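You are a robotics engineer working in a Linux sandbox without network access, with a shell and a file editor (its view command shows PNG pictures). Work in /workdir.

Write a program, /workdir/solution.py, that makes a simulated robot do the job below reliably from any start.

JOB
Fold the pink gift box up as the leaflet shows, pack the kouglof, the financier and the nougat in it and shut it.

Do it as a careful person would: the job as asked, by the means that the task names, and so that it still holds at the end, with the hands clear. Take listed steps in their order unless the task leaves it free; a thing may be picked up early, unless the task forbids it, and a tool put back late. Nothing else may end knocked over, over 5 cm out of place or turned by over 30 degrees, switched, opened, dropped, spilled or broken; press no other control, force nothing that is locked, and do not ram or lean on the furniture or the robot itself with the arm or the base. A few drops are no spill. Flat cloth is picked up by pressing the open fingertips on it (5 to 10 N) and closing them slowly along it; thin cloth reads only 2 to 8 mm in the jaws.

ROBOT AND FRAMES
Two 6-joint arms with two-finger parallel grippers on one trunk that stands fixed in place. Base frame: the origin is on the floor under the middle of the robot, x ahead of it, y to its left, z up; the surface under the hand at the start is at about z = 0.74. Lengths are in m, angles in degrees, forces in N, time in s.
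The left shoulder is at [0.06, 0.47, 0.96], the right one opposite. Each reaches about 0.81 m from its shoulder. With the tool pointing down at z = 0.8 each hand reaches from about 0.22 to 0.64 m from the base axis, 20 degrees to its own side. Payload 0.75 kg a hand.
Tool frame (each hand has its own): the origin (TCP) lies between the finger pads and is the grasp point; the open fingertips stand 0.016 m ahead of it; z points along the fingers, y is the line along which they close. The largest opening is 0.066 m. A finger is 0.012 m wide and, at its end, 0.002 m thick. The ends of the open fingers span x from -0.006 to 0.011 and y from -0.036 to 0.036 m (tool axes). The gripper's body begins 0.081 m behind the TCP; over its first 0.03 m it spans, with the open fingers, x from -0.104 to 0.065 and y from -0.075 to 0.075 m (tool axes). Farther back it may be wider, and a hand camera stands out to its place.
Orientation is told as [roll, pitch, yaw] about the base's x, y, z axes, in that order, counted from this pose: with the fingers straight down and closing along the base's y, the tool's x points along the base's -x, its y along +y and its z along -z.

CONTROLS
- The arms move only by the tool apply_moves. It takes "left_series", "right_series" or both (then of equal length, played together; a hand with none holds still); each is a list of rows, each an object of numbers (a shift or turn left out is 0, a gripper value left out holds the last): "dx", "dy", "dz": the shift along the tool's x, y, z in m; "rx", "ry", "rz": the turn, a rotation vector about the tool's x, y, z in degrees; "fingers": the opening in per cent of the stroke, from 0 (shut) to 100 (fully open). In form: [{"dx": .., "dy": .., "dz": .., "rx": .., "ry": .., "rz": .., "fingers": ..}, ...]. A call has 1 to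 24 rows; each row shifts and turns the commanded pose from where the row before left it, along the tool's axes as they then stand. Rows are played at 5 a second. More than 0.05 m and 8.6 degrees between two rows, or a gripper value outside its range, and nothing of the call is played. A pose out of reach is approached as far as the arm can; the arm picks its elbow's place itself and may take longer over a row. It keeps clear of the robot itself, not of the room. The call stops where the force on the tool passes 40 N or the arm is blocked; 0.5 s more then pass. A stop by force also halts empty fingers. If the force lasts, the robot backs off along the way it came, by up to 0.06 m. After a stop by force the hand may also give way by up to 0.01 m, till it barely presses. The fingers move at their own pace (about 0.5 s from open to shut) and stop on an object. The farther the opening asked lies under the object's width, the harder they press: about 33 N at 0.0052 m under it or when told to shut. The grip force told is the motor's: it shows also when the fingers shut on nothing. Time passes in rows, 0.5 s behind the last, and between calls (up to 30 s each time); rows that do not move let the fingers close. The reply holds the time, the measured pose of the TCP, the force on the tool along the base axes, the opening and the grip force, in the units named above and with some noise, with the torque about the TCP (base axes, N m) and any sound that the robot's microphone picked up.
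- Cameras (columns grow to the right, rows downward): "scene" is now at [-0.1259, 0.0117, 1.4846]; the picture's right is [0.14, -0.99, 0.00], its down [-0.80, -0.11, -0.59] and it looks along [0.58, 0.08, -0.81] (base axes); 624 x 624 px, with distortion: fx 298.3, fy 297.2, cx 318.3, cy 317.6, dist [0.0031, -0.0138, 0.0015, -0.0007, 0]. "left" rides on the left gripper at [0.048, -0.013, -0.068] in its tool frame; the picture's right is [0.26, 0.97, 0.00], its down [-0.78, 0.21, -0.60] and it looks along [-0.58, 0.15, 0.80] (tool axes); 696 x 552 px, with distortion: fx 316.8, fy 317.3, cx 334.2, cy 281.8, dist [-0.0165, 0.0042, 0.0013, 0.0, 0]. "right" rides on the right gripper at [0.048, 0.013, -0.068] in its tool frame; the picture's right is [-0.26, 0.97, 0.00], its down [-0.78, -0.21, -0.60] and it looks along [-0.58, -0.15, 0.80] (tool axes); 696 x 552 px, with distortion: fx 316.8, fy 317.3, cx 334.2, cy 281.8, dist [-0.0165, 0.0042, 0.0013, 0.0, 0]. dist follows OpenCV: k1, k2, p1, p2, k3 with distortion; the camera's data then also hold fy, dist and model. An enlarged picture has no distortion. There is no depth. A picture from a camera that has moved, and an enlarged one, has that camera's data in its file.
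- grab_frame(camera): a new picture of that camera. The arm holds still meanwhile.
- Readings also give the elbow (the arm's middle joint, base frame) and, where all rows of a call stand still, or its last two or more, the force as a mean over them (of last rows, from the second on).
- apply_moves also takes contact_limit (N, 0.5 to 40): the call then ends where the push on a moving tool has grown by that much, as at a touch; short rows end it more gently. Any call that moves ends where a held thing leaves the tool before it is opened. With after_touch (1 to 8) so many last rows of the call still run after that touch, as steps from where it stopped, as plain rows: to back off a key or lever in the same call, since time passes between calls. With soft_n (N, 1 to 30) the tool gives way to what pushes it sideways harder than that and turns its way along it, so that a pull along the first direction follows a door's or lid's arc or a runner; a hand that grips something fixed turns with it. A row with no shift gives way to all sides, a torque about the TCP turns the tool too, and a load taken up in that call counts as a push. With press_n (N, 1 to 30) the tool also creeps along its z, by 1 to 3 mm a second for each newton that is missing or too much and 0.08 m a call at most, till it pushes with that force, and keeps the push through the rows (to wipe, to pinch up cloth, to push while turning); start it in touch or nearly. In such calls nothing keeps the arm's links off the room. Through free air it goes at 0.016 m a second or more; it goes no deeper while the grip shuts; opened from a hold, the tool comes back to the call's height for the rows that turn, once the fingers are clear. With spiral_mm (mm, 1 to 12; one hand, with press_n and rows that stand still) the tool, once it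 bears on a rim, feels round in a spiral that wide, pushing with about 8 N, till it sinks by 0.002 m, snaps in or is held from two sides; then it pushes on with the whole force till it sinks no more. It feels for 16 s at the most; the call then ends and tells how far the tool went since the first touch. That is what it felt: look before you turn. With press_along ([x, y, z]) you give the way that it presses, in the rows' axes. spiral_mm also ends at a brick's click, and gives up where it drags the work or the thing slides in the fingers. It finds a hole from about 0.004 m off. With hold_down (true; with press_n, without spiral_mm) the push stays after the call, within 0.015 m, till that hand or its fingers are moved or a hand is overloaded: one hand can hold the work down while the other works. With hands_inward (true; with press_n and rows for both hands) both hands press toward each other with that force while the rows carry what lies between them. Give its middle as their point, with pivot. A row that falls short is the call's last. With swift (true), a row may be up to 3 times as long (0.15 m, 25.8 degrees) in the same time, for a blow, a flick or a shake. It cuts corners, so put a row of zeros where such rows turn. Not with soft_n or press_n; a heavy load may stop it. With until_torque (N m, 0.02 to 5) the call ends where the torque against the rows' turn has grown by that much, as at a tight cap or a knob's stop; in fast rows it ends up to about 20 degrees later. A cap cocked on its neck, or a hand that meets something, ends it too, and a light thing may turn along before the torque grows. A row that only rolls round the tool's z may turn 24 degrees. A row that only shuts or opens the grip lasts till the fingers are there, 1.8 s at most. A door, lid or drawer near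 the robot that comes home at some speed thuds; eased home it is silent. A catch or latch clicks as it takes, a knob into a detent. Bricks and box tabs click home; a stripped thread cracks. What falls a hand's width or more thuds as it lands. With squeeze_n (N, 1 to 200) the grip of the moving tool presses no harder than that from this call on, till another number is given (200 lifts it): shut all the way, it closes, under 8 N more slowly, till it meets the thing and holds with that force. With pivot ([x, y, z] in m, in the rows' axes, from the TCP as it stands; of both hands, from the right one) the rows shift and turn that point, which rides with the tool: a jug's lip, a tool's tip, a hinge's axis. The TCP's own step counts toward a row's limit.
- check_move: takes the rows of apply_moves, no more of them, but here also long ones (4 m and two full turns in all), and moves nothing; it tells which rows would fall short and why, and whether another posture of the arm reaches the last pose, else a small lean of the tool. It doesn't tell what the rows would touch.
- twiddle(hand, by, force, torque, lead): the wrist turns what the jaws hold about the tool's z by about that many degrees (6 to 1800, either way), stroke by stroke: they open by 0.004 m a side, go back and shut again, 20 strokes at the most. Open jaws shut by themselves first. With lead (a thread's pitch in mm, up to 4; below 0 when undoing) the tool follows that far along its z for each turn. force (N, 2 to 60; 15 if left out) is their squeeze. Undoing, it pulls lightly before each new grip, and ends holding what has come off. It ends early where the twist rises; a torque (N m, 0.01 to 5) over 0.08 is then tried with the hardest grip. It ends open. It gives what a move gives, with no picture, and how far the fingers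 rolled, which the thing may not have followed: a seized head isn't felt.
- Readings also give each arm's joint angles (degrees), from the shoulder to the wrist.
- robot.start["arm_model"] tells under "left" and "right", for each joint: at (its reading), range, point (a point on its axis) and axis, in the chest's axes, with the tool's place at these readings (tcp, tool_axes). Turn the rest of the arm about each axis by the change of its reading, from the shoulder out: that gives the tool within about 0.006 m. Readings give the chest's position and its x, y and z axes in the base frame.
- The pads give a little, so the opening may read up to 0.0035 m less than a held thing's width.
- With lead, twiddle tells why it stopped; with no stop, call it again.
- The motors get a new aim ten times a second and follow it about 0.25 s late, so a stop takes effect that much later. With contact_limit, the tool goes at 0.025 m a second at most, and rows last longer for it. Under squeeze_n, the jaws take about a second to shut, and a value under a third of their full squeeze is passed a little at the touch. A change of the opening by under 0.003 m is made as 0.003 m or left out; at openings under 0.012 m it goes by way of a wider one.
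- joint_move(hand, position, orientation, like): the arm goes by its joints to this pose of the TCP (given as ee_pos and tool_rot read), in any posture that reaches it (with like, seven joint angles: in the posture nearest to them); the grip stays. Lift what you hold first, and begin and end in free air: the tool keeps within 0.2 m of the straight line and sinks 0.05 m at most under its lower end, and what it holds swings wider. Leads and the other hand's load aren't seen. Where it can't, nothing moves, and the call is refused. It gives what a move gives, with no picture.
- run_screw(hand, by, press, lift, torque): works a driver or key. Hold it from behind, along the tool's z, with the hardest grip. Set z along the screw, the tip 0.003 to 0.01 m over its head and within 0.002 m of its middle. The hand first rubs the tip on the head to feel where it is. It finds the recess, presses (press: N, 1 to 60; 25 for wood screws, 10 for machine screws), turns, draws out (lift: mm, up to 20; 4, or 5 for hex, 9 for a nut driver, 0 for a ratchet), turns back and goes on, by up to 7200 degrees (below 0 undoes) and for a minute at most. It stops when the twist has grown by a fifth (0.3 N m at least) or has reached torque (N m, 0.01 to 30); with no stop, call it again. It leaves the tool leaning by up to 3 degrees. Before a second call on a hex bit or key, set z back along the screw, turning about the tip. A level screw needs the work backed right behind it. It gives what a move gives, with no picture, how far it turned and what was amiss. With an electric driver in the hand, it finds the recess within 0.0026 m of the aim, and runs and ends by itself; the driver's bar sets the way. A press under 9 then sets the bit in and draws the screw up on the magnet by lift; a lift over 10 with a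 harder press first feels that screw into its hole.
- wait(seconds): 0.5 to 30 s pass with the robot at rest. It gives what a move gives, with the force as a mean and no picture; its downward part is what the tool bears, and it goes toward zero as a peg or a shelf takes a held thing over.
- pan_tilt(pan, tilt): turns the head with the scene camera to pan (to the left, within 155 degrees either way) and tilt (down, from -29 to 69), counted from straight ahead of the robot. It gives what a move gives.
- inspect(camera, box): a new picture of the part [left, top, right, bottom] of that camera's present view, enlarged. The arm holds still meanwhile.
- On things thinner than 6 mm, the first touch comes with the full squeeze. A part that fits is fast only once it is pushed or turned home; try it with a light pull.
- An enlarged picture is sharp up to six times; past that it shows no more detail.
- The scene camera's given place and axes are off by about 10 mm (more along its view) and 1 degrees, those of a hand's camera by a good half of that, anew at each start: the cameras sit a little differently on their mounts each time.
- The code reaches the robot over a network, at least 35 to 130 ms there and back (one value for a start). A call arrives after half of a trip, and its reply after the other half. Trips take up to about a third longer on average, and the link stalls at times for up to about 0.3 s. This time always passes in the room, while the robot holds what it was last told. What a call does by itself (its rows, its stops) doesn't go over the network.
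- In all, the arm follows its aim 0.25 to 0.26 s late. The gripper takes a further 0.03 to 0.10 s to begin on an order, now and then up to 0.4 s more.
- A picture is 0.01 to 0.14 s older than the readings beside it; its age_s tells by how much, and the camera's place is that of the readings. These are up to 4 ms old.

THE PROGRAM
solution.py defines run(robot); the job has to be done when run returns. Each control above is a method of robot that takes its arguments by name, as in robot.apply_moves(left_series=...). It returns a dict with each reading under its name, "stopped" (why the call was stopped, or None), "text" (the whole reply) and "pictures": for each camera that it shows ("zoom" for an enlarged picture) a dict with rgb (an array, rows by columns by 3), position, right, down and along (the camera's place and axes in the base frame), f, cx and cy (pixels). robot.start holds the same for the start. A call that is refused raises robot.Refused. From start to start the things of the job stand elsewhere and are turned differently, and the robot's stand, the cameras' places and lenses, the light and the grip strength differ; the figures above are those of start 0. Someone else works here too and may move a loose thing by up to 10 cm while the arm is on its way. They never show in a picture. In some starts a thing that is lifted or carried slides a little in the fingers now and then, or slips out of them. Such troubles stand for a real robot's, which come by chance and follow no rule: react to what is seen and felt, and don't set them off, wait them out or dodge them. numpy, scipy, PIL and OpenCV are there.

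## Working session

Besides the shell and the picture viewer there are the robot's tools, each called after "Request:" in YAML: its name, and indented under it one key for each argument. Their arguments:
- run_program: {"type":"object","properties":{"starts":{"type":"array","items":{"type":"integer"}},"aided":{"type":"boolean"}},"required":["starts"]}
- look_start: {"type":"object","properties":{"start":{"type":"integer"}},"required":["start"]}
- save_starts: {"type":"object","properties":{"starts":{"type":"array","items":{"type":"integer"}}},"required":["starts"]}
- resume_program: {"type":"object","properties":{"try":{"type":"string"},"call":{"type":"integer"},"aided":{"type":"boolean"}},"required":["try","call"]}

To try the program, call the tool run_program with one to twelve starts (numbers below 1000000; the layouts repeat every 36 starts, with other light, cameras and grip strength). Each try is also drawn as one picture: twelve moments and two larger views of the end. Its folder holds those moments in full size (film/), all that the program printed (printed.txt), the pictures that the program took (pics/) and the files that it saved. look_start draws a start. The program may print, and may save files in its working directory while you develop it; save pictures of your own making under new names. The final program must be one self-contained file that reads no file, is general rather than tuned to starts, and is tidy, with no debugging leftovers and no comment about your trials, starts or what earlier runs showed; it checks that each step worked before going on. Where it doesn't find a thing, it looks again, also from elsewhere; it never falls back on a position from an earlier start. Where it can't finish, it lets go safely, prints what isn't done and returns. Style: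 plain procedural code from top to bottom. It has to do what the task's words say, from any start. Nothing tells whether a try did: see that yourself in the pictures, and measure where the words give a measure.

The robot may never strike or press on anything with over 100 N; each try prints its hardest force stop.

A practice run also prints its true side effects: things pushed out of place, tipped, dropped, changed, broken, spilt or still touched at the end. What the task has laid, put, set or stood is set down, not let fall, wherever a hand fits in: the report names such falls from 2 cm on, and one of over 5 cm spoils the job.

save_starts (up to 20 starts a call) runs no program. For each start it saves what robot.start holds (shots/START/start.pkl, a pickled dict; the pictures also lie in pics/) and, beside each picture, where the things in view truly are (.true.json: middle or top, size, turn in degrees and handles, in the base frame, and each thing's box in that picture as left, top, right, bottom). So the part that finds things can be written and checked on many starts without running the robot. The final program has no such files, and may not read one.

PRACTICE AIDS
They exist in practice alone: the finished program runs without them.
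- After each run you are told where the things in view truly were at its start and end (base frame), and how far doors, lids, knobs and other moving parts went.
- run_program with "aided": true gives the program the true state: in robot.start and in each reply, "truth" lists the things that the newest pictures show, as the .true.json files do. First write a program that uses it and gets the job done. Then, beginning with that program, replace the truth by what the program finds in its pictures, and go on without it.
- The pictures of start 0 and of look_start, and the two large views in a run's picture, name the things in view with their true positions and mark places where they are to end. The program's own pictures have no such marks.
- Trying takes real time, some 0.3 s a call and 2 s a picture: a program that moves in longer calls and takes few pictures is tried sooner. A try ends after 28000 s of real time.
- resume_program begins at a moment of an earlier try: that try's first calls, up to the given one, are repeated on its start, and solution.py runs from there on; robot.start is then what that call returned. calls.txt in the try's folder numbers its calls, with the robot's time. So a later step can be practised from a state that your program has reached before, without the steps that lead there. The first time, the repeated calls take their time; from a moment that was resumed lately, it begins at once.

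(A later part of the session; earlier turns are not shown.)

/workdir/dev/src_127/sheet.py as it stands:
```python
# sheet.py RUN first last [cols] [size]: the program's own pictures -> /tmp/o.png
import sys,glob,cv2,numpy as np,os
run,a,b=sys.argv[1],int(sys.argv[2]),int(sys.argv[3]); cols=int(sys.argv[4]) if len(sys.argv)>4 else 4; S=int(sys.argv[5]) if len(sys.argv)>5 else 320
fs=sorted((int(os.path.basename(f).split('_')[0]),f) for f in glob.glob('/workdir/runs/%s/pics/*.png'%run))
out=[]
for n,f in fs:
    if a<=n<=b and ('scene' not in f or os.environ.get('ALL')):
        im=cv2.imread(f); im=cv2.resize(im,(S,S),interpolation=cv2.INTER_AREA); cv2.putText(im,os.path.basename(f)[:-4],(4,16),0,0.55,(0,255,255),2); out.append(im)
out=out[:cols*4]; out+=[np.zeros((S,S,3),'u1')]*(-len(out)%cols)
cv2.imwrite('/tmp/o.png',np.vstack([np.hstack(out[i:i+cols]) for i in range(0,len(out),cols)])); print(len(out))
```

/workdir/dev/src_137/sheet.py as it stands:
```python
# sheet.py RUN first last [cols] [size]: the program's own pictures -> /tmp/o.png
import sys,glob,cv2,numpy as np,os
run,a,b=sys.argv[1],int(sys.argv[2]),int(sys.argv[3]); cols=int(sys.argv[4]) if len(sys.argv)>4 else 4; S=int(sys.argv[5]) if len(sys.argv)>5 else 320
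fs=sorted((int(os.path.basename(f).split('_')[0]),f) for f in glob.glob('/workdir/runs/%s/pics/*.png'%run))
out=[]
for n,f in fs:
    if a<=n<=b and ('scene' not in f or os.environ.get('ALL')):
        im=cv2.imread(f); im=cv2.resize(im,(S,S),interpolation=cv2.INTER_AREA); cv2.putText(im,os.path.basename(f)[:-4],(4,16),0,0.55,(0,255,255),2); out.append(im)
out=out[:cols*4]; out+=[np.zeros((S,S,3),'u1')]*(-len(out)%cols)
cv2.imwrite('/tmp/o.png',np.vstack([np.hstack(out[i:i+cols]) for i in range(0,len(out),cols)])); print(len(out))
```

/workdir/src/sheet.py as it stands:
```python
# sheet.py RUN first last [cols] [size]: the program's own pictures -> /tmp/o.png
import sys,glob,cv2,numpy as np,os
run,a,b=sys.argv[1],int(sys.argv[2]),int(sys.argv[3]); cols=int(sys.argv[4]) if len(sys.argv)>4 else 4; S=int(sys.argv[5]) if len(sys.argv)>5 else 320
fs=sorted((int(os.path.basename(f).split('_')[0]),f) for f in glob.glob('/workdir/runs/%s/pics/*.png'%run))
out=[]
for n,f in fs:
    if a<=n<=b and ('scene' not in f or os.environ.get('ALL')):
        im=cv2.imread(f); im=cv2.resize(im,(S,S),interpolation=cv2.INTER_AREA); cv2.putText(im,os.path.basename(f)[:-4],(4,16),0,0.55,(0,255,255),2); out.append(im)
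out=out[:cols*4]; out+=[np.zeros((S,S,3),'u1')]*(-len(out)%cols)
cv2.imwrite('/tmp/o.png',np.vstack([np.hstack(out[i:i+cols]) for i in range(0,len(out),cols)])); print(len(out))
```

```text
truly, parts that move: pink gift box back wall turns from 90 (shut) to 0 (open) degrees: -0 at the start, -0 to 152 on the way, 91.3 at the end; pink gift box right back ear turns from 90 (shut) to 0 (open) degrees: 0 at the start, -48.3 to 147.1 on the way, 89.5 at the end; pink gift box right outer wall turns from 90 (shut) to 0 (open) degrees: -0 at the start, -0.1 to 90.5 on the way, 89.5 at the end; pink gift box right wall top turns from 90 (shut) to 0 (open) degrees: -0 at the start, -0.6 to 98.7 on the way, 88.8 at the end; pink gift box lid turns from 90 (shut) to 0 (open) degrees: -0 at the start, -44 to 91.4 on the way, 91.3 at the end; pink gift box front wall turns from 90 (shut) to 0 (open) degrees: 0 at the start, 0 to 155.7 on the way, 89.1 at the end; pink gift box right lid wing turns from 90 (shut) to 0 (open) degrees: 0 at the start, -3.2 to 164.5 on the way, 96.9 at the end; pink gift box right inner wall turns from 90 (shut) to 0 (open) degrees: 0 at the start, 0 to 109 on the way, 90.5 at the end
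The box is folded, packed and shut.

start 69: the program ran to its end; ended at 1464 s after 845 calls; force stops 0; side effects: none; picture: runs/138_start69/film.png
truly, at the start (base frame, m): pink gift box middle [0.29, 0.046, 0.741], turned -68.0 degrees; kouglof middle [0.497, -0.259, 0.755], turned 127.0 degrees; pink gift box inside top [0.293, 0.048, 0.743], turned -68.0 degrees; financier middle [0.433, -0.307, 0.753], turned 127.0 degrees; nougat middle [0.37, -0.356, 0.754], turned 127.0 degrees; pink gift box front wall middle [0.215, 0.017, 0.741], turned to 0.0 degrees (shut 90.0, open 0.0); pink gift box back wall middle [0.364, 0.077, 0.741], turned to -0.0 degrees (shut 90.0, open 0.0); twine spool middle [0.365, -0.49, 0.757], turned -180.0 degrees; pink gift box right outer wall middle [0.341, -0.081, 0.741], turned to -0.0 degrees (shut 90.0, open 0.0); pink gift box right front ear middle [0.264, -0.101, 0.741], turned to -0.0 degrees (shut 90.0, open 0.0); pink gift box right back ear middle [0.41, -0.042, 0.741], turned to 0.0 degrees (shut 90.0, open 0.0); gold cake dish middle [0.433, -0.307, 0.744], turned 127.0 degrees; pink gift box right wall top middle [0.353, -0.111, 0.741], turned to -0.0 degrees (shut 90.0, open 0.0); pink gift box left outer wall middle [0.238, 0.174, 0.741], turned to -0.0 degrees (shut 90.0, open 0.0); twine spool middle [0.485, -0.49, 0.757], turned -180.0 degrees; pink gift box left front ear middle [0.169, 0.135, 0.741], turned to -0.0 degrees (shut 90.0, open 0.0)
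truly, at the end (base frame, m): pink gift box middle [0.326, 0.117, 0.741], turned -86.0 degrees; twine spool middle [0.365, -0.49, 0.757], turned -180.0 degrees; pink gift box left wall top middle [0.319, 0.222, 0.8], turned to 89.7 degrees (shut 90.0, open 0.0); slate platter middle [0.435, 0.47, 0.743], turned -90.0 degrees; pink gift box left outer wall middle [0.318, 0.225, 0.771], turned to 89.5 degrees (shut 90.0, open 0.0); pink gift box left front ear middle [0.289, 0.219, 0.769], turned to 89.4 degrees (shut 90.0, open 0.0); pink gift box left inner wall middle [0.319, 0.218, 0.771], turned to 89.6 degrees (shut 90.0, open 0.0); pink gift box left lid wing middle [0.32, 0.211, 0.776], turned to 97.6 degrees (shut 90.0, open 0.0); gold cake dish middle [0.433, -0.307, 0.744], turned 127.0 degrees; twine spool middle [0.485, -0.49, 0.757], turned -180.0 degrees; pink gift box lid middle [0.326, 0.117, 0.797], turned to 91.3 degrees (shut 90.0, open 0.0); pink gift box front wall middle [0.274, 0.113, 0.77], turned to 89.1 degrees (shut 90.0, open 0.0); pink gift box tuck flap middle [0.277, 0.113, 0.769], turned to 88.2 degrees (shut 90.0, open 0.0); pink gift box back wall middle [0.377, 0.12, 0.771], turned to 91.3 degrees (shut 90.0, open 0.0)
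truly, parts that move: pink gift box front wall turns from 90 (shut) to 0 (open) degrees: 0 at the start, 0 to 147.2 on the way, 89.1 at the end; pink gift box back wall turns from 90 (shut) to 0 (open) degrees: -0 at the start, -0 to 150.6 on the way, 91.3 at the end; pink gift box right outer wall turns from 90 (shut) to 0 (open) degrees: -0 at the start, -0.1 to 90.5 on the way, 89.5 at the end; pink gift box right front ear turns from 90 (shut) to 0 (open) degrees: -0 at the start, -25.5 to 154.5 on the way, 89.4 at the end; pink gift box right back ear turns from 90 (shut) to 0 (open) degrees: 0 at the start, -43.1 to 143.5 on the way, 89.5 at the end; pink gift box right wall top turns from 90 (shut) to 0 (open) degrees: -0 at the start, -0.5 to 96.6 on the way, 86.6 at the end; pink gift box left outer wall turns from 90 (shut) to 0 (open) degrees: -0 at the start, -0.1 to 90.8 on the way, 89.5 at the end; pink gift box left front ear turns from 90 (shut) to 0 (open) degrees: -0 at the start, -25.5 to 151.8 on the way, 89.4 at the end
The box is folded, packed and shut.

start 70: the program ran to its end; ended at 1435 s after 785 calls; force stops 0; side effects: none; picture: runs/138_start70/film.png
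truly, at the start (base frame, m): pink gift box middle [0.328, 0.267, 0.741], turned -92.0 degrees; kouglof middle [0.359, -0.09, 0.755], turned -89.0 degrees; pink gift box inside top [0.332, 0.266, 0.743], turned -92.0 degrees; financier middle [0.439, -0.088, 0.753], turned -89.0 degrees; nougat middle [0.519, -0.086, 0.754], turned -89.0 degrees; pink gift box back wall middle [0.409, 0.263, 0.741], turned to -0.0 degrees (shut 90.0, open 0.0); pink gift box left back ear middle [0.412, 0.391, 0.741], turned to 0.0 degrees (shut 90.0, open 0.0); pink gift box lid middle [0.487, 0.26, 0.741], turned to -0.0 degrees (shut 90.0, open 0.0); pink gift box left lid wing middle [0.492, 0.378, 0.741], turned to 0.0 degrees (shut 90.0, open 0.0); pink gift box left outer wall middle [0.334, 0.404, 0.741], turned to -0.0 degrees (shut 90.0, open 0.0); pink gift box left wall top middle [0.335, 0.436, 0.741], turned to -0.0 degrees (shut 90.0, open 0.0); pink gift box front wall middle [0.248, 0.27, 0.741], turned to 0.0 degrees (shut 90.0, open 0.0); pink gift box right back ear middle [0.402, 0.136, 0.741], turned to 0.0 degrees (shut 90.0, open 0.0); pink gift box tuck flap middle [0.563, 0.257, 0.741], turned to -0.0 degrees (shut 90.0, open 0.0); pink gift box right inner wall middle [0.32, 0.065, 0.741], turned to 0.0 degrees (shut 90.0, open 0.0); pink gift box left front ear middle [0.254, 0.397, 0.741], turned to -0.0 degrees (shut 90.0, open 0.0)
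truly, at the end (base frame, m): pink gift box middle [0.318, 0.114, 0.741], turned -86.0 degrees; pink gift box left wall top middle [0.311, 0.219, 0.8], turned to 88.2 degrees (shut 90.0, open 0.0); pink gift box left outer wall middle [0.311, 0.222, 0.771], turned to 89.5 degrees (shut 90.0, open 0.0); pink gift box left front ear middle [0.282, 0.217, 0.769], turned to 89.4 degrees (shut 90.0, open 0.0); twine spool middle [0.415, -0.29, 0.757], turned 180.0 degrees; pink gift box left inner wall middle [0.312, 0.215, 0.772], turned to 91.1 degrees (shut 90.0, open 0.0); pink gift box left lid wing middle [0.313, 0.208, 0.776], turned to 96.9 degrees (shut 90.0, open 0.0); pink gift box lid middle [0.319, 0.114, 0.797], turned to 91.4 degrees (shut 90.0, open 0.0); twine spool middle [0.535, -0.29, 0.757], turned 180.0 degrees; pink gift box front wall middle [0.267, 0.111, 0.77], turned to 89.2 degrees (shut 90.0, open 0.0); pink gift box tuck flap middle [0.27, 0.111, 0.769], turned to 88.1 degrees (shut 90.0, open 0.0); pink gift box back wall middle [0.369, 0.118, 0.771], turned to 91.2 degrees (shut 90.0, open 0.0); slate platter middle [0.485, 0.67, 0.743], turned -90.0 degrees
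truly, parts that move: pink gift box back wall turns from 90 (shut) to 0 (open) degrees: -0 at the start, -0 to 153.1 on the way, 91.2 at the end; pink gift box left back ear turns from 90 (shut) to 0 (open) degrees: 0 at the start, -51.9 to 154.4 on the way, 89.5 at the end; pink gift box lid turns from 90 (shut) to 0 (open) degrees: -0 at the start, -45.3 to 91.4 on the way, 91.4 at the end; pink gift box left lid wing turns from 90 (shut) to 0 (open) degrees: 0 at the start, 0 to 166 on the way, 96.9 at the end; pink gift box left outer wall turns from 90 (shut) to 0 (open) degrees: -0 at the start, -0.1 to 90.5 on the way, 89.5 at the end; pink gift box left wall top turns from 90 (shut) to 0 (open) degrees: -0 at the start, -0.5 to 98.1 on the way, 88.2 at the end; pink gift box front wall turns from 90 (shut) to 0 (open) degrees: 0 at the start, 0 to 151.5 on the way, 89.2 at the end; pink gift box right back ear turns from 90 (shut) to 0 (open) degrees: 0 at the start, -51.9 to 148.3 on the way, 89.5 at the end
The box is folded, packed and shut.

start 71: the program ran to its end; ended at 1490 s after 843 calls; force stops 0; side effects: none; picture: runs/138_start71/film.png
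truly, at the start (base frame, m): pink gift box middle [0.323, 0.102, 0.741], turned -87.0 degrees; kouglof middle [0.49, -0.199, 0.755], turned 111.0 degrees; pink gift box inside top [0.327, 0.102, 0.743], turned -87.0 degrees; financier middle [0.415, -0.227, 0.753], turned 111.0 degrees; nougat middle [0.341, -0.256, 0.754], turned 111.0 degrees; pink gift box back wall middle [0.403, 0.105, 0.741], turned to -0.0 degrees (shut 90.0, open 0.0); pink gift box right outer wall middle [0.329, -0.036, 0.741], turned to -0.0 degrees (shut 90.0, open 0.0); pink gift box right back ear middle [0.408, -0.022, 0.741], turned to 0.0 degrees (shut 90.0, open 0.0); pink gift box front wall middle [0.243, 0.098, 0.741], turned to 0.0 degrees (shut 90.0, open 0.0); pink gift box right wall top middle [0.331, -0.068, 0.741], turned to -0.0 degrees (shut 90.0, open 0.0); pink gift box right front ear middle [0.25, -0.029, 0.741], turned to -0.0 degrees (shut 90.0, open 0.0); pink gift box lid middle [0.482, 0.109, 0.741], turned to -0.0 degrees (shut 90.0, open 0.0); pink gift box right lid wing middle [0.488, -0.009, 0.741], turned to 0.0 degrees (shut 90.0, open 0.0); pink gift box right inner wall middle [0.332, -0.1, 0.741], turned to 0.0 degrees (shut 90.0, open 0.0); pink gift box left back ear middle [0.396, 0.232, 0.741], turned to 0.0 degrees (shut 90.0, open 0.0); pink gift box left outer wall middle [0.316, 0.239, 0.741], turned to -0.0 degrees (shut 90.0, open 0.0)
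truly, at the end (base frame, m): pink gift box middle [0.322, 0.083, 0.741], turned -83.0 degrees; twine spool middle [0.415, -0.44, 0.757], turned 180.0 degrees; pink gift box left wall top middle [0.309, 0.187, 0.8], turned to 88.4 degrees (shut 90.0, open 0.0); pink gift box left outer wall middle [0.308, 0.19, 0.771], turned to 89.5 degrees (shut 90.0, open 0.0); pink gift box left front ear middle [0.28, 0.183, 0.769], turned to 89.4 degrees (shut 90.0, open 0.0); pink gift box left inner wall middle [0.309, 0.183, 0.772], turned to 90.9 degrees (shut 90.0, open 0.0); pink gift box left lid wing middle [0.311, 0.177, 0.776], turned to 96.7 degrees (shut 90.0, open 0.0); slate platter middle [0.485, 0.52, 0.743], turned -90.0 degrees; gold cake dish middle [0.415, -0.227, 0.744], turned 111.0 degrees; twine spool middle [0.535, -0.44, 0.757], turned 180.0 degrees; pink gift box lid middle [0.322, 0.083, 0.797], turned to 91.3 degrees (shut 90.0, open 0.0); pink gift box front wall middle [0.27, 0.076, 0.77], turned to 89.1 degrees (shut 90.0, open 0.0); pink gift box tuck flap middle [0.273, 0.077, 0.769], turned to 88.2 degrees (shut 90.0, open 0.0); pink gift box back wall middle [0.372, 0.089, 0.771], turned to 91.3 degrees (shut 90.0, open 0.0)
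truly, parts that move: pink gift box back wall turns from 90 (shut) to 0 (open) degrees: -0 at the start, -0 to 152.8 on the way, 91.3 at the end; pink gift box right outer wall turns from 90 (shut) to 0 (open) degrees: -0 at the start, -0.1 to 90.5 on the way, 89.6 at the end; pink gift box right back ear turns from 90 (shut) to 0 (open) degrees: 0 at the start, -51.2 to 147.3 on the way, 89.5 at the end; pink gift box front wall turns from 90 (shut) to 0 (open) degrees: 0 at the start, 0 to 149.9 on the way, 89.1 at the end; pink gift box right wall top turns from 90 (shut) to 0 (open) degrees: -0 at the start, -0.5 to 95.5 on the way, 94.8 at the end; pink gift box right front ear turns from 90 (shut) to 0 (open) degrees: -0 at the start, -34.2 to 153.1 on the way, 89.4 at the end; pink gift box lid turns from 90 (shut) to 0 (open) degrees: -0 at the start, -46.7 to 91.4 on the way, 91.3 at the end; pink gift box right lid wing turns from 90 (shut) to 0 (open) degrees: 0 at the start, -5.4 to 166.7 on the way, 98.7 at the end
While packing the cakes: the financier has slipped out of the fingers.
While tucking the flap in: the lid does not follow the hand.
The box is folded, packed and shut.

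start 72: the program ran to its end; ended at 1072 s after 721 calls; force stops 0; side effects: none; picture: runs/138_start72/film.png
truly, at the start (base frame, m): pink gift box middle [0.347, 0.216, 0.741], turned -121.0 degrees; kouglof middle [0.437, -0.078, 0.755], turned 116.0 degrees; pink gift box inside top [0.35, 0.214, 0.743], turned -121.0 degrees; financier middle [0.365, -0.113, 0.753], turned 116.0 degrees; nougat middle [0.293, -0.147, 0.754], turned 116.0 degrees; gold cake dish middle [0.365, -0.113, 0.744], turned 116.0 degrees; pink gift box back wall middle [0.416, 0.174, 0.741], turned to -0.0 degrees (shut 90.0, open 0.0); pink gift box left back ear middle [0.48, 0.284, 0.741], turned to 0.0 degrees (shut 90.0, open 0.0); pink gift box left outer wall middle [0.418, 0.333, 0.741], turned to -0.0 degrees (shut 90.0, open 0.0); pink gift box left wall top middle [0.435, 0.361, 0.741], turned to -0.0 degrees (shut 90.0, open 0.0); pink gift box lid middle [0.483, 0.133, 0.741], turned to -0.0 degrees (shut 90.0, open 0.0); pink gift box front wall middle [0.278, 0.257, 0.741], turned to 0.0 degrees (shut 90.0, open 0.0); pink gift box right lid wing middle [0.422, 0.032, 0.741], turned to 0.0 degrees (shut 90.0, open 0.0); pink gift box left lid wing middle [0.545, 0.234, 0.741], turned to 0.0 degrees (shut 90.0, open 0.0); pink gift box left front ear middle [0.345, 0.366, 0.741], turned to -0.0 degrees (shut 90.0, open 0.0); pink gift box right back ear middle [0.349, 0.066, 0.741], turned to 0.0 degrees (shut 90.0, open 0.0)
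truly, at the end (base frame, m): pink gift box middle [0.317, 0.248, 0.742], turned -61.0 degrees; kouglof middle [0.437, -0.078, 0.755], turned 116.0 degrees; pink gift box inside top [0.32, 0.25, 0.743], turned -61.0 degrees; financier middle [0.365, -0.113, 0.753], turned 116.0 degrees; nougat middle [0.293, -0.147, 0.754], turned 116.0 degrees; pink gift box left inner wall middle [0.219, 0.424, 0.742], turned to -0.0 degrees (shut 90.0, open 0.0); pink gift box left wall top middle [0.235, 0.396, 0.742], turned to 0.0 degrees (shut 90.0, open 0.0); pink gift box left outer wall middle [0.25, 0.368, 0.742], turned to 0.0 degrees (shut 90.0, open 0.0); pink gift box left back ear middle [0.324, 0.397, 0.742], turned to 0.1 degrees (shut 90.0, open 0.0); pink gift box left lid wing middle [0.399, 0.428, 0.742], turned to 0.0 degrees (shut 90.0, open 0.0); twine spool middle [0.365, -0.29, 0.757], turned 180.0 degrees; pink gift box left front ear middle [0.186, 0.321, 0.742], turned to 0.0 degrees (shut 90.0, open 0.0); pink gift box back wall middle [0.387, 0.287, 0.742], turned to 0.0 degrees (shut 90.0, open 0.0); pink gift box lid middle [0.456, 0.325, 0.742], turned to -0.1 degrees (shut 90.0, open 0.0); pink gift box front wall middle [0.247, 0.209, 0.742], turned to 0.1 degrees (shut 90.0, open 0.0); twine spool middle [0.485, -0.29, 0.757], turned 180.0 degrees
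truly, parts that move: pink gift box back wall turns from 90 (shut) to 0 (open) degrees: -0 at the start, -0 to 0.1 on the way, 0 at the end; pink gift box left back ear turns from 90 (shut) to 0 (open) degrees: 0 at the start, 0 to 0.1 on the way, 0.1 at the end; pink gift box left outer wall turns from 90 (shut) to 0 (open) degrees: -0 at the start, -0 to -0 on the way, 0 at the end; pink gift box left wall top turns from 90 (shut) to 0 (open) degrees: -0 at the start, -0 to -0 on the way, 0 at the end; pink gift box lid turns from 90 (shut) to 0 (open) degrees: -0 at the start, -0.2 to -0 on the way, -0.1 at the end; pink gift box front wall turns from 90 (shut) to 0 (open) degrees: 0 at the start, 0 to 0.1 on the way, 0.1 at the end; pink gift box right lid wing turns from 90 (shut) to 0 (open) degrees: 0 at the start, 0 to 0.1 on the way, 0.1 at the end; pink gift box left lid wing turns from 90 (shut) to 0 (open) degrees: 0 at the start, 0 to 0.1 on the way, 0 at the end
While lifting the lid: the lid is not between the fingers.
While lifting the lid: the lid is not between the fingers.
While lifting the lid: the lid is not between the fingers.
While lifting the lid: the lid is not between the fingers.
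The folding is taken up anew: lifting the lid did not work.
While lifting the lid: the lid is not between the fingers.
While lifting the lid: the lid is not between the fingers.
While lifting the lid: the lid is not between the fingers.
While lifting the lid: the lid is not between the fingers.
The folding is taken up anew: lifting the lid did not work.
While lifting the lid: the lid is not between the fingers.
While lifting the lid: the lid is not between the fingers.
While lifting the lid: the lid is not between the fingers.
While lifting the lid: the lid is not between the fingers.
Not done: folding the box, packing the cakes, shutting the box (lifting the lid did not work).
```

```bash
cd /workdir/src; cp ../solution.py ../dev/solution_138.py; rm -rf ../dev/src_138; cp -r . ../dev/src_138; ls ../runs/138_start72/pics/*.png | xargs -n1 basename | tr '\n' ' '; python3 sheet.py 138_start72 58 260 4 400; sed -n 1,135p e_fold.py
```

```text
000_left.png 000_right.png 000_scene.png 003_scene.png 004_zoom.png 006_scene.png 007_zoom.png 010_left.png 012_left.png 015_left.png 017_left.png 020_left.png 022_left.png 025_left.png 027_left.png 031_scene.png 035_scene.png 037_scene.png 038_zoom.png 042_right.png 044_right.png 047_right.png 049_right.png 052_right.png 054_right.png 057_right.png 059_right.png 063_scene.png 069_zoom.png 073_zoom.png 090_zoom.png 093_zoom.png 095_zoom.png 097_zoom.png 108_zoom.png 109_zoom.png 113_zoom.png 133_zoom.png 135_zoom.png 137_zoom.png 140_zoom.png 150_zoom.png 151_zoom.png 154_zoom.png 167_zoom.png 191_zoom.png 199_zoom.png 200_zoom.png 203_zoom.png 216_zoom.png 235_zoom.png 236_zoom.png 240_zoom.png 249_zoom.png 269_zoom.png 270_zoom.png 274_zoom.png 293_zoom.png 295_zoom.png 304_zoom.png 305_zoom.png 309_zoom.png 320_zoom.png 337_zoom.png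 338_zoom.png 342_zoom.png 353_zoom.png 370_zoom.png 371_zoom.png 373_zoom.png 376_zoom.png 395_zoom.png 397_zoom.png 406_zoom.png 407_zoom.png 410_zoom.png 424_zoom.png 441_zoom.png 442_zoom.png 445_zoom.png 453_zoom.png 470_zoom.png 471_zoom.png 475_zoom.png 492_zoom.png 494_zoom.png 504_zoom.png 505_zoom.png 508_zoom.png 519_zoom.png 536_zoom.png 537_zoom.png 540_zoom.png 555_zoom.png 571_zoom.png 572_zoom.png 573_zoom.png 577_zoom.png 593_zoom.png 595_zoom.png 604_zoom.png 605_zoom.png 609_zoom.png 621_zoom.png 641_zoom.png 642_zoom.png 645_zoom.png 656_zoom.png 673_zoom.png 674_zoom.png 678_zoom.png 697_zoom.png 699_zoom.png 710_zoom.png 711_zoom.png 714_zoom.png 726_zoom.png 743_zoom.png 744_zoom.png 747_zoom.png 759_zoom.png 776_zoom.png 16


# ---------------------------------------------------------------- folding

LID_PARTS = ("lid", "flap", "left wing", "right wing")


def level(hand, w, edge, reach, shove):
    """Press both open fingertips down, the outer one on the table; return the elevation and depth at which both bear."""
    def outer_share():
        axis = np.cross(w((1, 0), 90, 0).pose[0] - w((0, 0), 90, 0).pose[0], Z)
        return 1000 * np.array(state.reading[hand + "_moment"]) @ axis / (OPEN / 2)

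    arrive(hand, w((edge + 5, 8), 86, OPEN, 1))
    idle, depth = outer_share(), -2
    move(hand, w((edge + 5, 0.5), 86, OPEN, 1), w((edge + 5, 0.5), 86, OPEN, 1, (0, -2)),
         *[w((reach, 0.5), 86, OPEN, 1, (-shove, -n)) for n in (3, 6, 9, 12, 14, 16, 18)], step=3)
    for elevation in np.arange(86, 91, 0.5):
        move(hand, w((reach, -1.5 - depth), elevation, OPEN, 1, (-shove, -20)), step=3)
        if outer_share() - idle < -0.4 * force(hand)[2] < -6:
            break
        depth += np.clip((23 - force(hand)[2]) / 4, 0, 2) - (force(hand)[2] > 32)
    return elevation, depth


def tip_up(hand, name, frame, edge, top=130):
    """Pinch a flat panel between its edge and the card behind its crease, and tip it so that its edge stays off the table.

    If the other hand holds the box, the outer finger is first drawn against the edge, which gives it a deeper bite.
    """
    w = crease_frame(*frame)
    reach, shove = (edge - 2, 4) if state.holds else (edge + 5, 0)
    heel, span = reach - OPEN, edge - reach + OPEN
    elevation, depth = level(hand, w, edge, reach, shove)
    move(hand, *[w((heel, 1.5 - depth), elevation, 49, -1, (-shove, -21), span)] * 4, step=2, squeeze_n=18)
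    for elevation in np.arange(94, top + 1, 4):
        move(hand, w((heel, 2 - depth), elevation, 47, -1, (-shove, -21 - shove / 2), span - 2), angle=3)
        if gap(hand) < 48.5:
            break
        if elevation in (98, top):
            rest(4)
        depth += np.clip((24 - force(hand)[2]) / 8, -1, 1)
    held = gap(hand)
    move(hand, w((heel, 2), elevation, held, -1), w((heel, 9), elevation, OPEN, -1, width=held), squeeze_n=200)
    move(hand, w((heel, 30), elevation, OPEN, -1), w((heel, 50), 90, OPEN, -1))
    state.box[name] = 20
    look({name: (0, 36)})


def lift_lid():
    """Hook the flap's edge, pinch the lid and swing it up, which sets the back wall well off the table."""
    w, flap = crease_frame("back", 0, 180), state.box["flap"]
    edge = chain_point((157.5, 0), (51.8, flap))

    def hooked(share):
        elevation = 78 - 25 * share
        tip = chain_point((57.8, 28 * share), (99.7, 20 * share), (51.8, flap + 6 * share))
        return w(tip - polar(edge[1] + 8 * share, elevation), elevation, OPEN, 1, (-2, 0.5))

    def pinched(back, lid, opening, newtons=0, reach=83, tip=0):
        point = chain_point((57.8, back), (reach, lid)) + polar(1.5 * tip, back + lid - 90)
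        return w(point, back + lid, opening, tip, polar(newtons, back + lid + 90))

    arrive("left", w((edge[0] + 10, 4), 78, OPEN, 1), 0, 45)
    move("left", w((edge[0] + 8, 0), 78, OPEN, 1), w((edge[0] - 4, 0), 78, OPEN, 1, (-2, 0)), step=4)
    move("left", *[hooked(share) for share in steps(0, 1, 0.05)])
    move("left", pinched(28, 20, OPEN, 2, 113, 1), pinched(28, 20, OPEN, 2, 83, 1), step=8)
    move("left", pinched(28, 20, 3, 0, 83, 1), *[pinched(28, 20, 0)] * 3)
    if gap("left") < 0.8:
        raise Trouble("the lid is not between the fingers")
    move("left", *[pinched(back, lid, 0, newtons, 97) for back, lid, newtons in ((60, 14, 3), (80, 12, 4), (100, 10, 5))],
         step=12, angle=5)
    rest(4)
    move("left", pinched(75, 5, 0, 1, 97), pinched(50, 4, 0, 0, 97), step=20)
    move("left", pinched(50, 4, 50, 0, 97), w(polar(228, 52), 62, 50))
    state.box.update(back=48, lid=5)
    look({"back": (0, 75), "lid": (-15, 30), "flap": (0, 36)})


def overfold_back():
    """Reach in behind the lid, down to the back wall, and push that wall over."""
    w, back = crease_frame("back", 0, 180), max(state.box["back"], 46)
    entry = min(48, state.box["back"] + 0.7 * state.box["lid"] - 4)

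    def behind(radius, angle, elevation, newtons=0, frame=w):
        return frame(polar(radius, angle) + polar(3.5, angle - 90), elevation, 45, -1, polar(newtons, angle + 90))

    def plan(offset, elevation):
        aside = crease_frame("back", offset, 180)
        return [behind(228, entry + 4, elevation + 2, 0, aside), behind(226, entry, elevation, 0, aside),
                behind(192, entry, elevation - 2, 0, aside), behind(165, 62, 60, 1), behind(135, 74, 56, 2)]

    keys = plan(*easiest("left", plan, (0, -30), (64, 70, 76), ignore=LID_PARTS))
    travel("left", keys[0])
    move("left", *keys[1:], behind(110, 78, 52, 2), w(polar(57.8, back) + (9, 28), 52, 40, -1), step=20)
    move("left", w(polar(57.8, back) + (5, 5), 52, 40, -1), behind(47, back + 10, 54, 3), step=6)
    move("left", *[behind(46, a, np.interp(a, (60, 95, 147), (55, 58, 63)), np.interp(a, (60, 95, 147), (4, 5, 12)))
                   for a in steps(back + 10, 147, 5)], step=5)
    insist("left")
    rest(11)
    move("left", behind(50, 120, 60, 3), behind(50, 95, 58), behind(55, 75, 55), step=10)
    move("left", backed(here("left"), 130))
    clear_hands()
    state.box.update({"back": 86, "lid": -24, "flap": 14, "left back ear": -21, "right back ear": -21})
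    look({"back": (30, 100), "lid": (-45, 15), "flap": (-10, 36), "left back ear": (-45, 0), "right back ear": (-45, 0)})


def fold_front():
    """Hook the front wall's edge with the outer finger and fold the wall over."""
    start = state.box["front"]

    def plan(offset, side):
        w = crease_frame("front", offset, 0, side)

        def hooked(angle):
            depth = np.interp(angle, (20, 50), (start - 2, 15))
            tip = polar(57.3, angle) - polar(depth, 78) if angle < 78 else polar(57.3 - depth, angle)
            return w(tip + polar(1.5, angle - 90), np.interp(angle, (90, 145), (78, 66)),
                     np.interp(angle, (50, 90), (OPEN, 40)), 1,
                     polar(np.interp(angle, (20, 45, 90, 147), (3, 4, 6, 9)), max(angle, 55) + 90))

        entry = [w((66, 7), 78, OPEN, 1), w((64, 2), 78, OPEN, 1), w((52, 2), 78, OPEN, 1, (-2, 0))]
        return (entry if start < 40 else [hooked(start - 20)] * 3) + [hooked(angle) for angle in steps(start, 147, 4)]

    keys = plan(*easiest("left", lambda *how: plan(*how)[::4], (55, 45, 35), (-8, 0, -16, 8, -24), ignore=["front"]))
    arrive("left", keys[0], 0, 70)
    move("left", *keys[1:3], step=3)
    move("left", *keys[3:], step=5)
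    insist("left")
    rest(11)
    move("left", *[key(*k.pose, k.opening) for k in keys[-2:-18:-3]])
    move("left", backed(here("left"), 40))
    state.box.update({"front": 87, "left front ear": -14, "right front ear": -14})
    look({"front": (0, 100), "left front ear": (-24, 3), "right front ear": (-24, 3)},
         {"left front ear": 0, "right front ear": 0})
```

View /tmp/o.png

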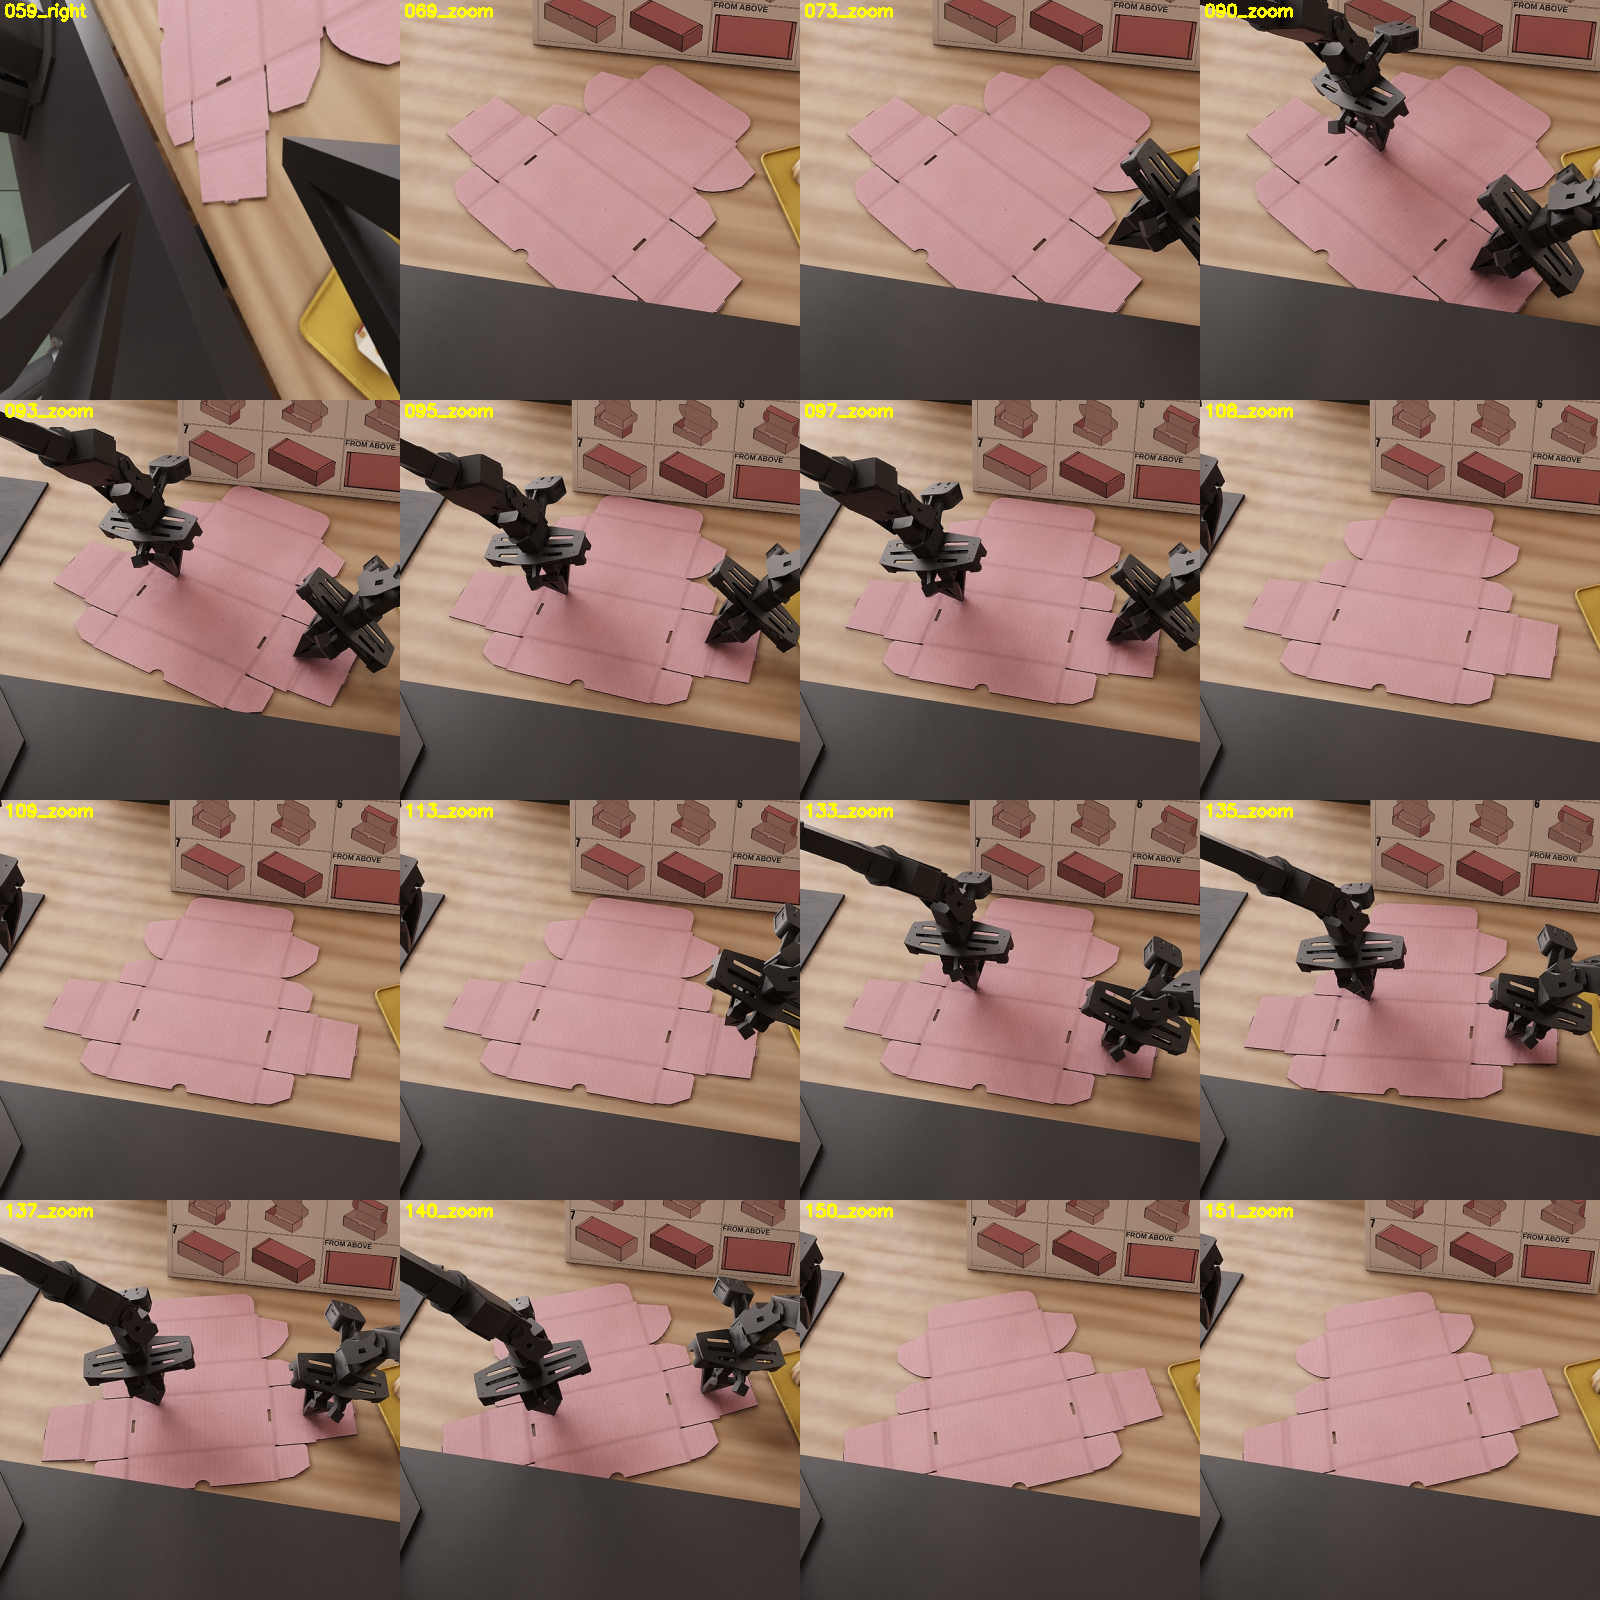

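```bash
cd /workdir/src; python3 sheet.py 138_start72 167 310 4 400; sed -n 150,236p ../runs/138_start72/calls.txt | cut -c1-130 | awk 'NR%3==0'
```

```text
16
152 204.4 s apply_moves
155 207.7 s apply_moves
158 214.2 s apply_moves
161 217.8 s apply_moves
164 223.0 s apply_moves
167 226.0 s apply_moves
170 231.6 s joint_move
173 238.8 s inspect
176 243.8 s inspect
179 247.4 s apply_moves
182 250.4 s apply_moves
185 253.0 s apply_moves
188 254.6 s inspect
191 259.5 s apply_moves
194 269.2 s apply_moves
197 273.3 s apply_moves
200 278.6 s apply_moves
203 283.3 s joint_move
206 292.0 s inspect
209 297.1 s inspect
212 300.7 s apply_moves
215 303.2 s apply_moves
218 304.8 s inspect
221 309.7 s apply_moves
224 316.8 s apply_moves
227 323.4 s apply_moves
230 328.3 s apply_moves
233 333.4 s apply_moves
236 338.3 s inspect
```

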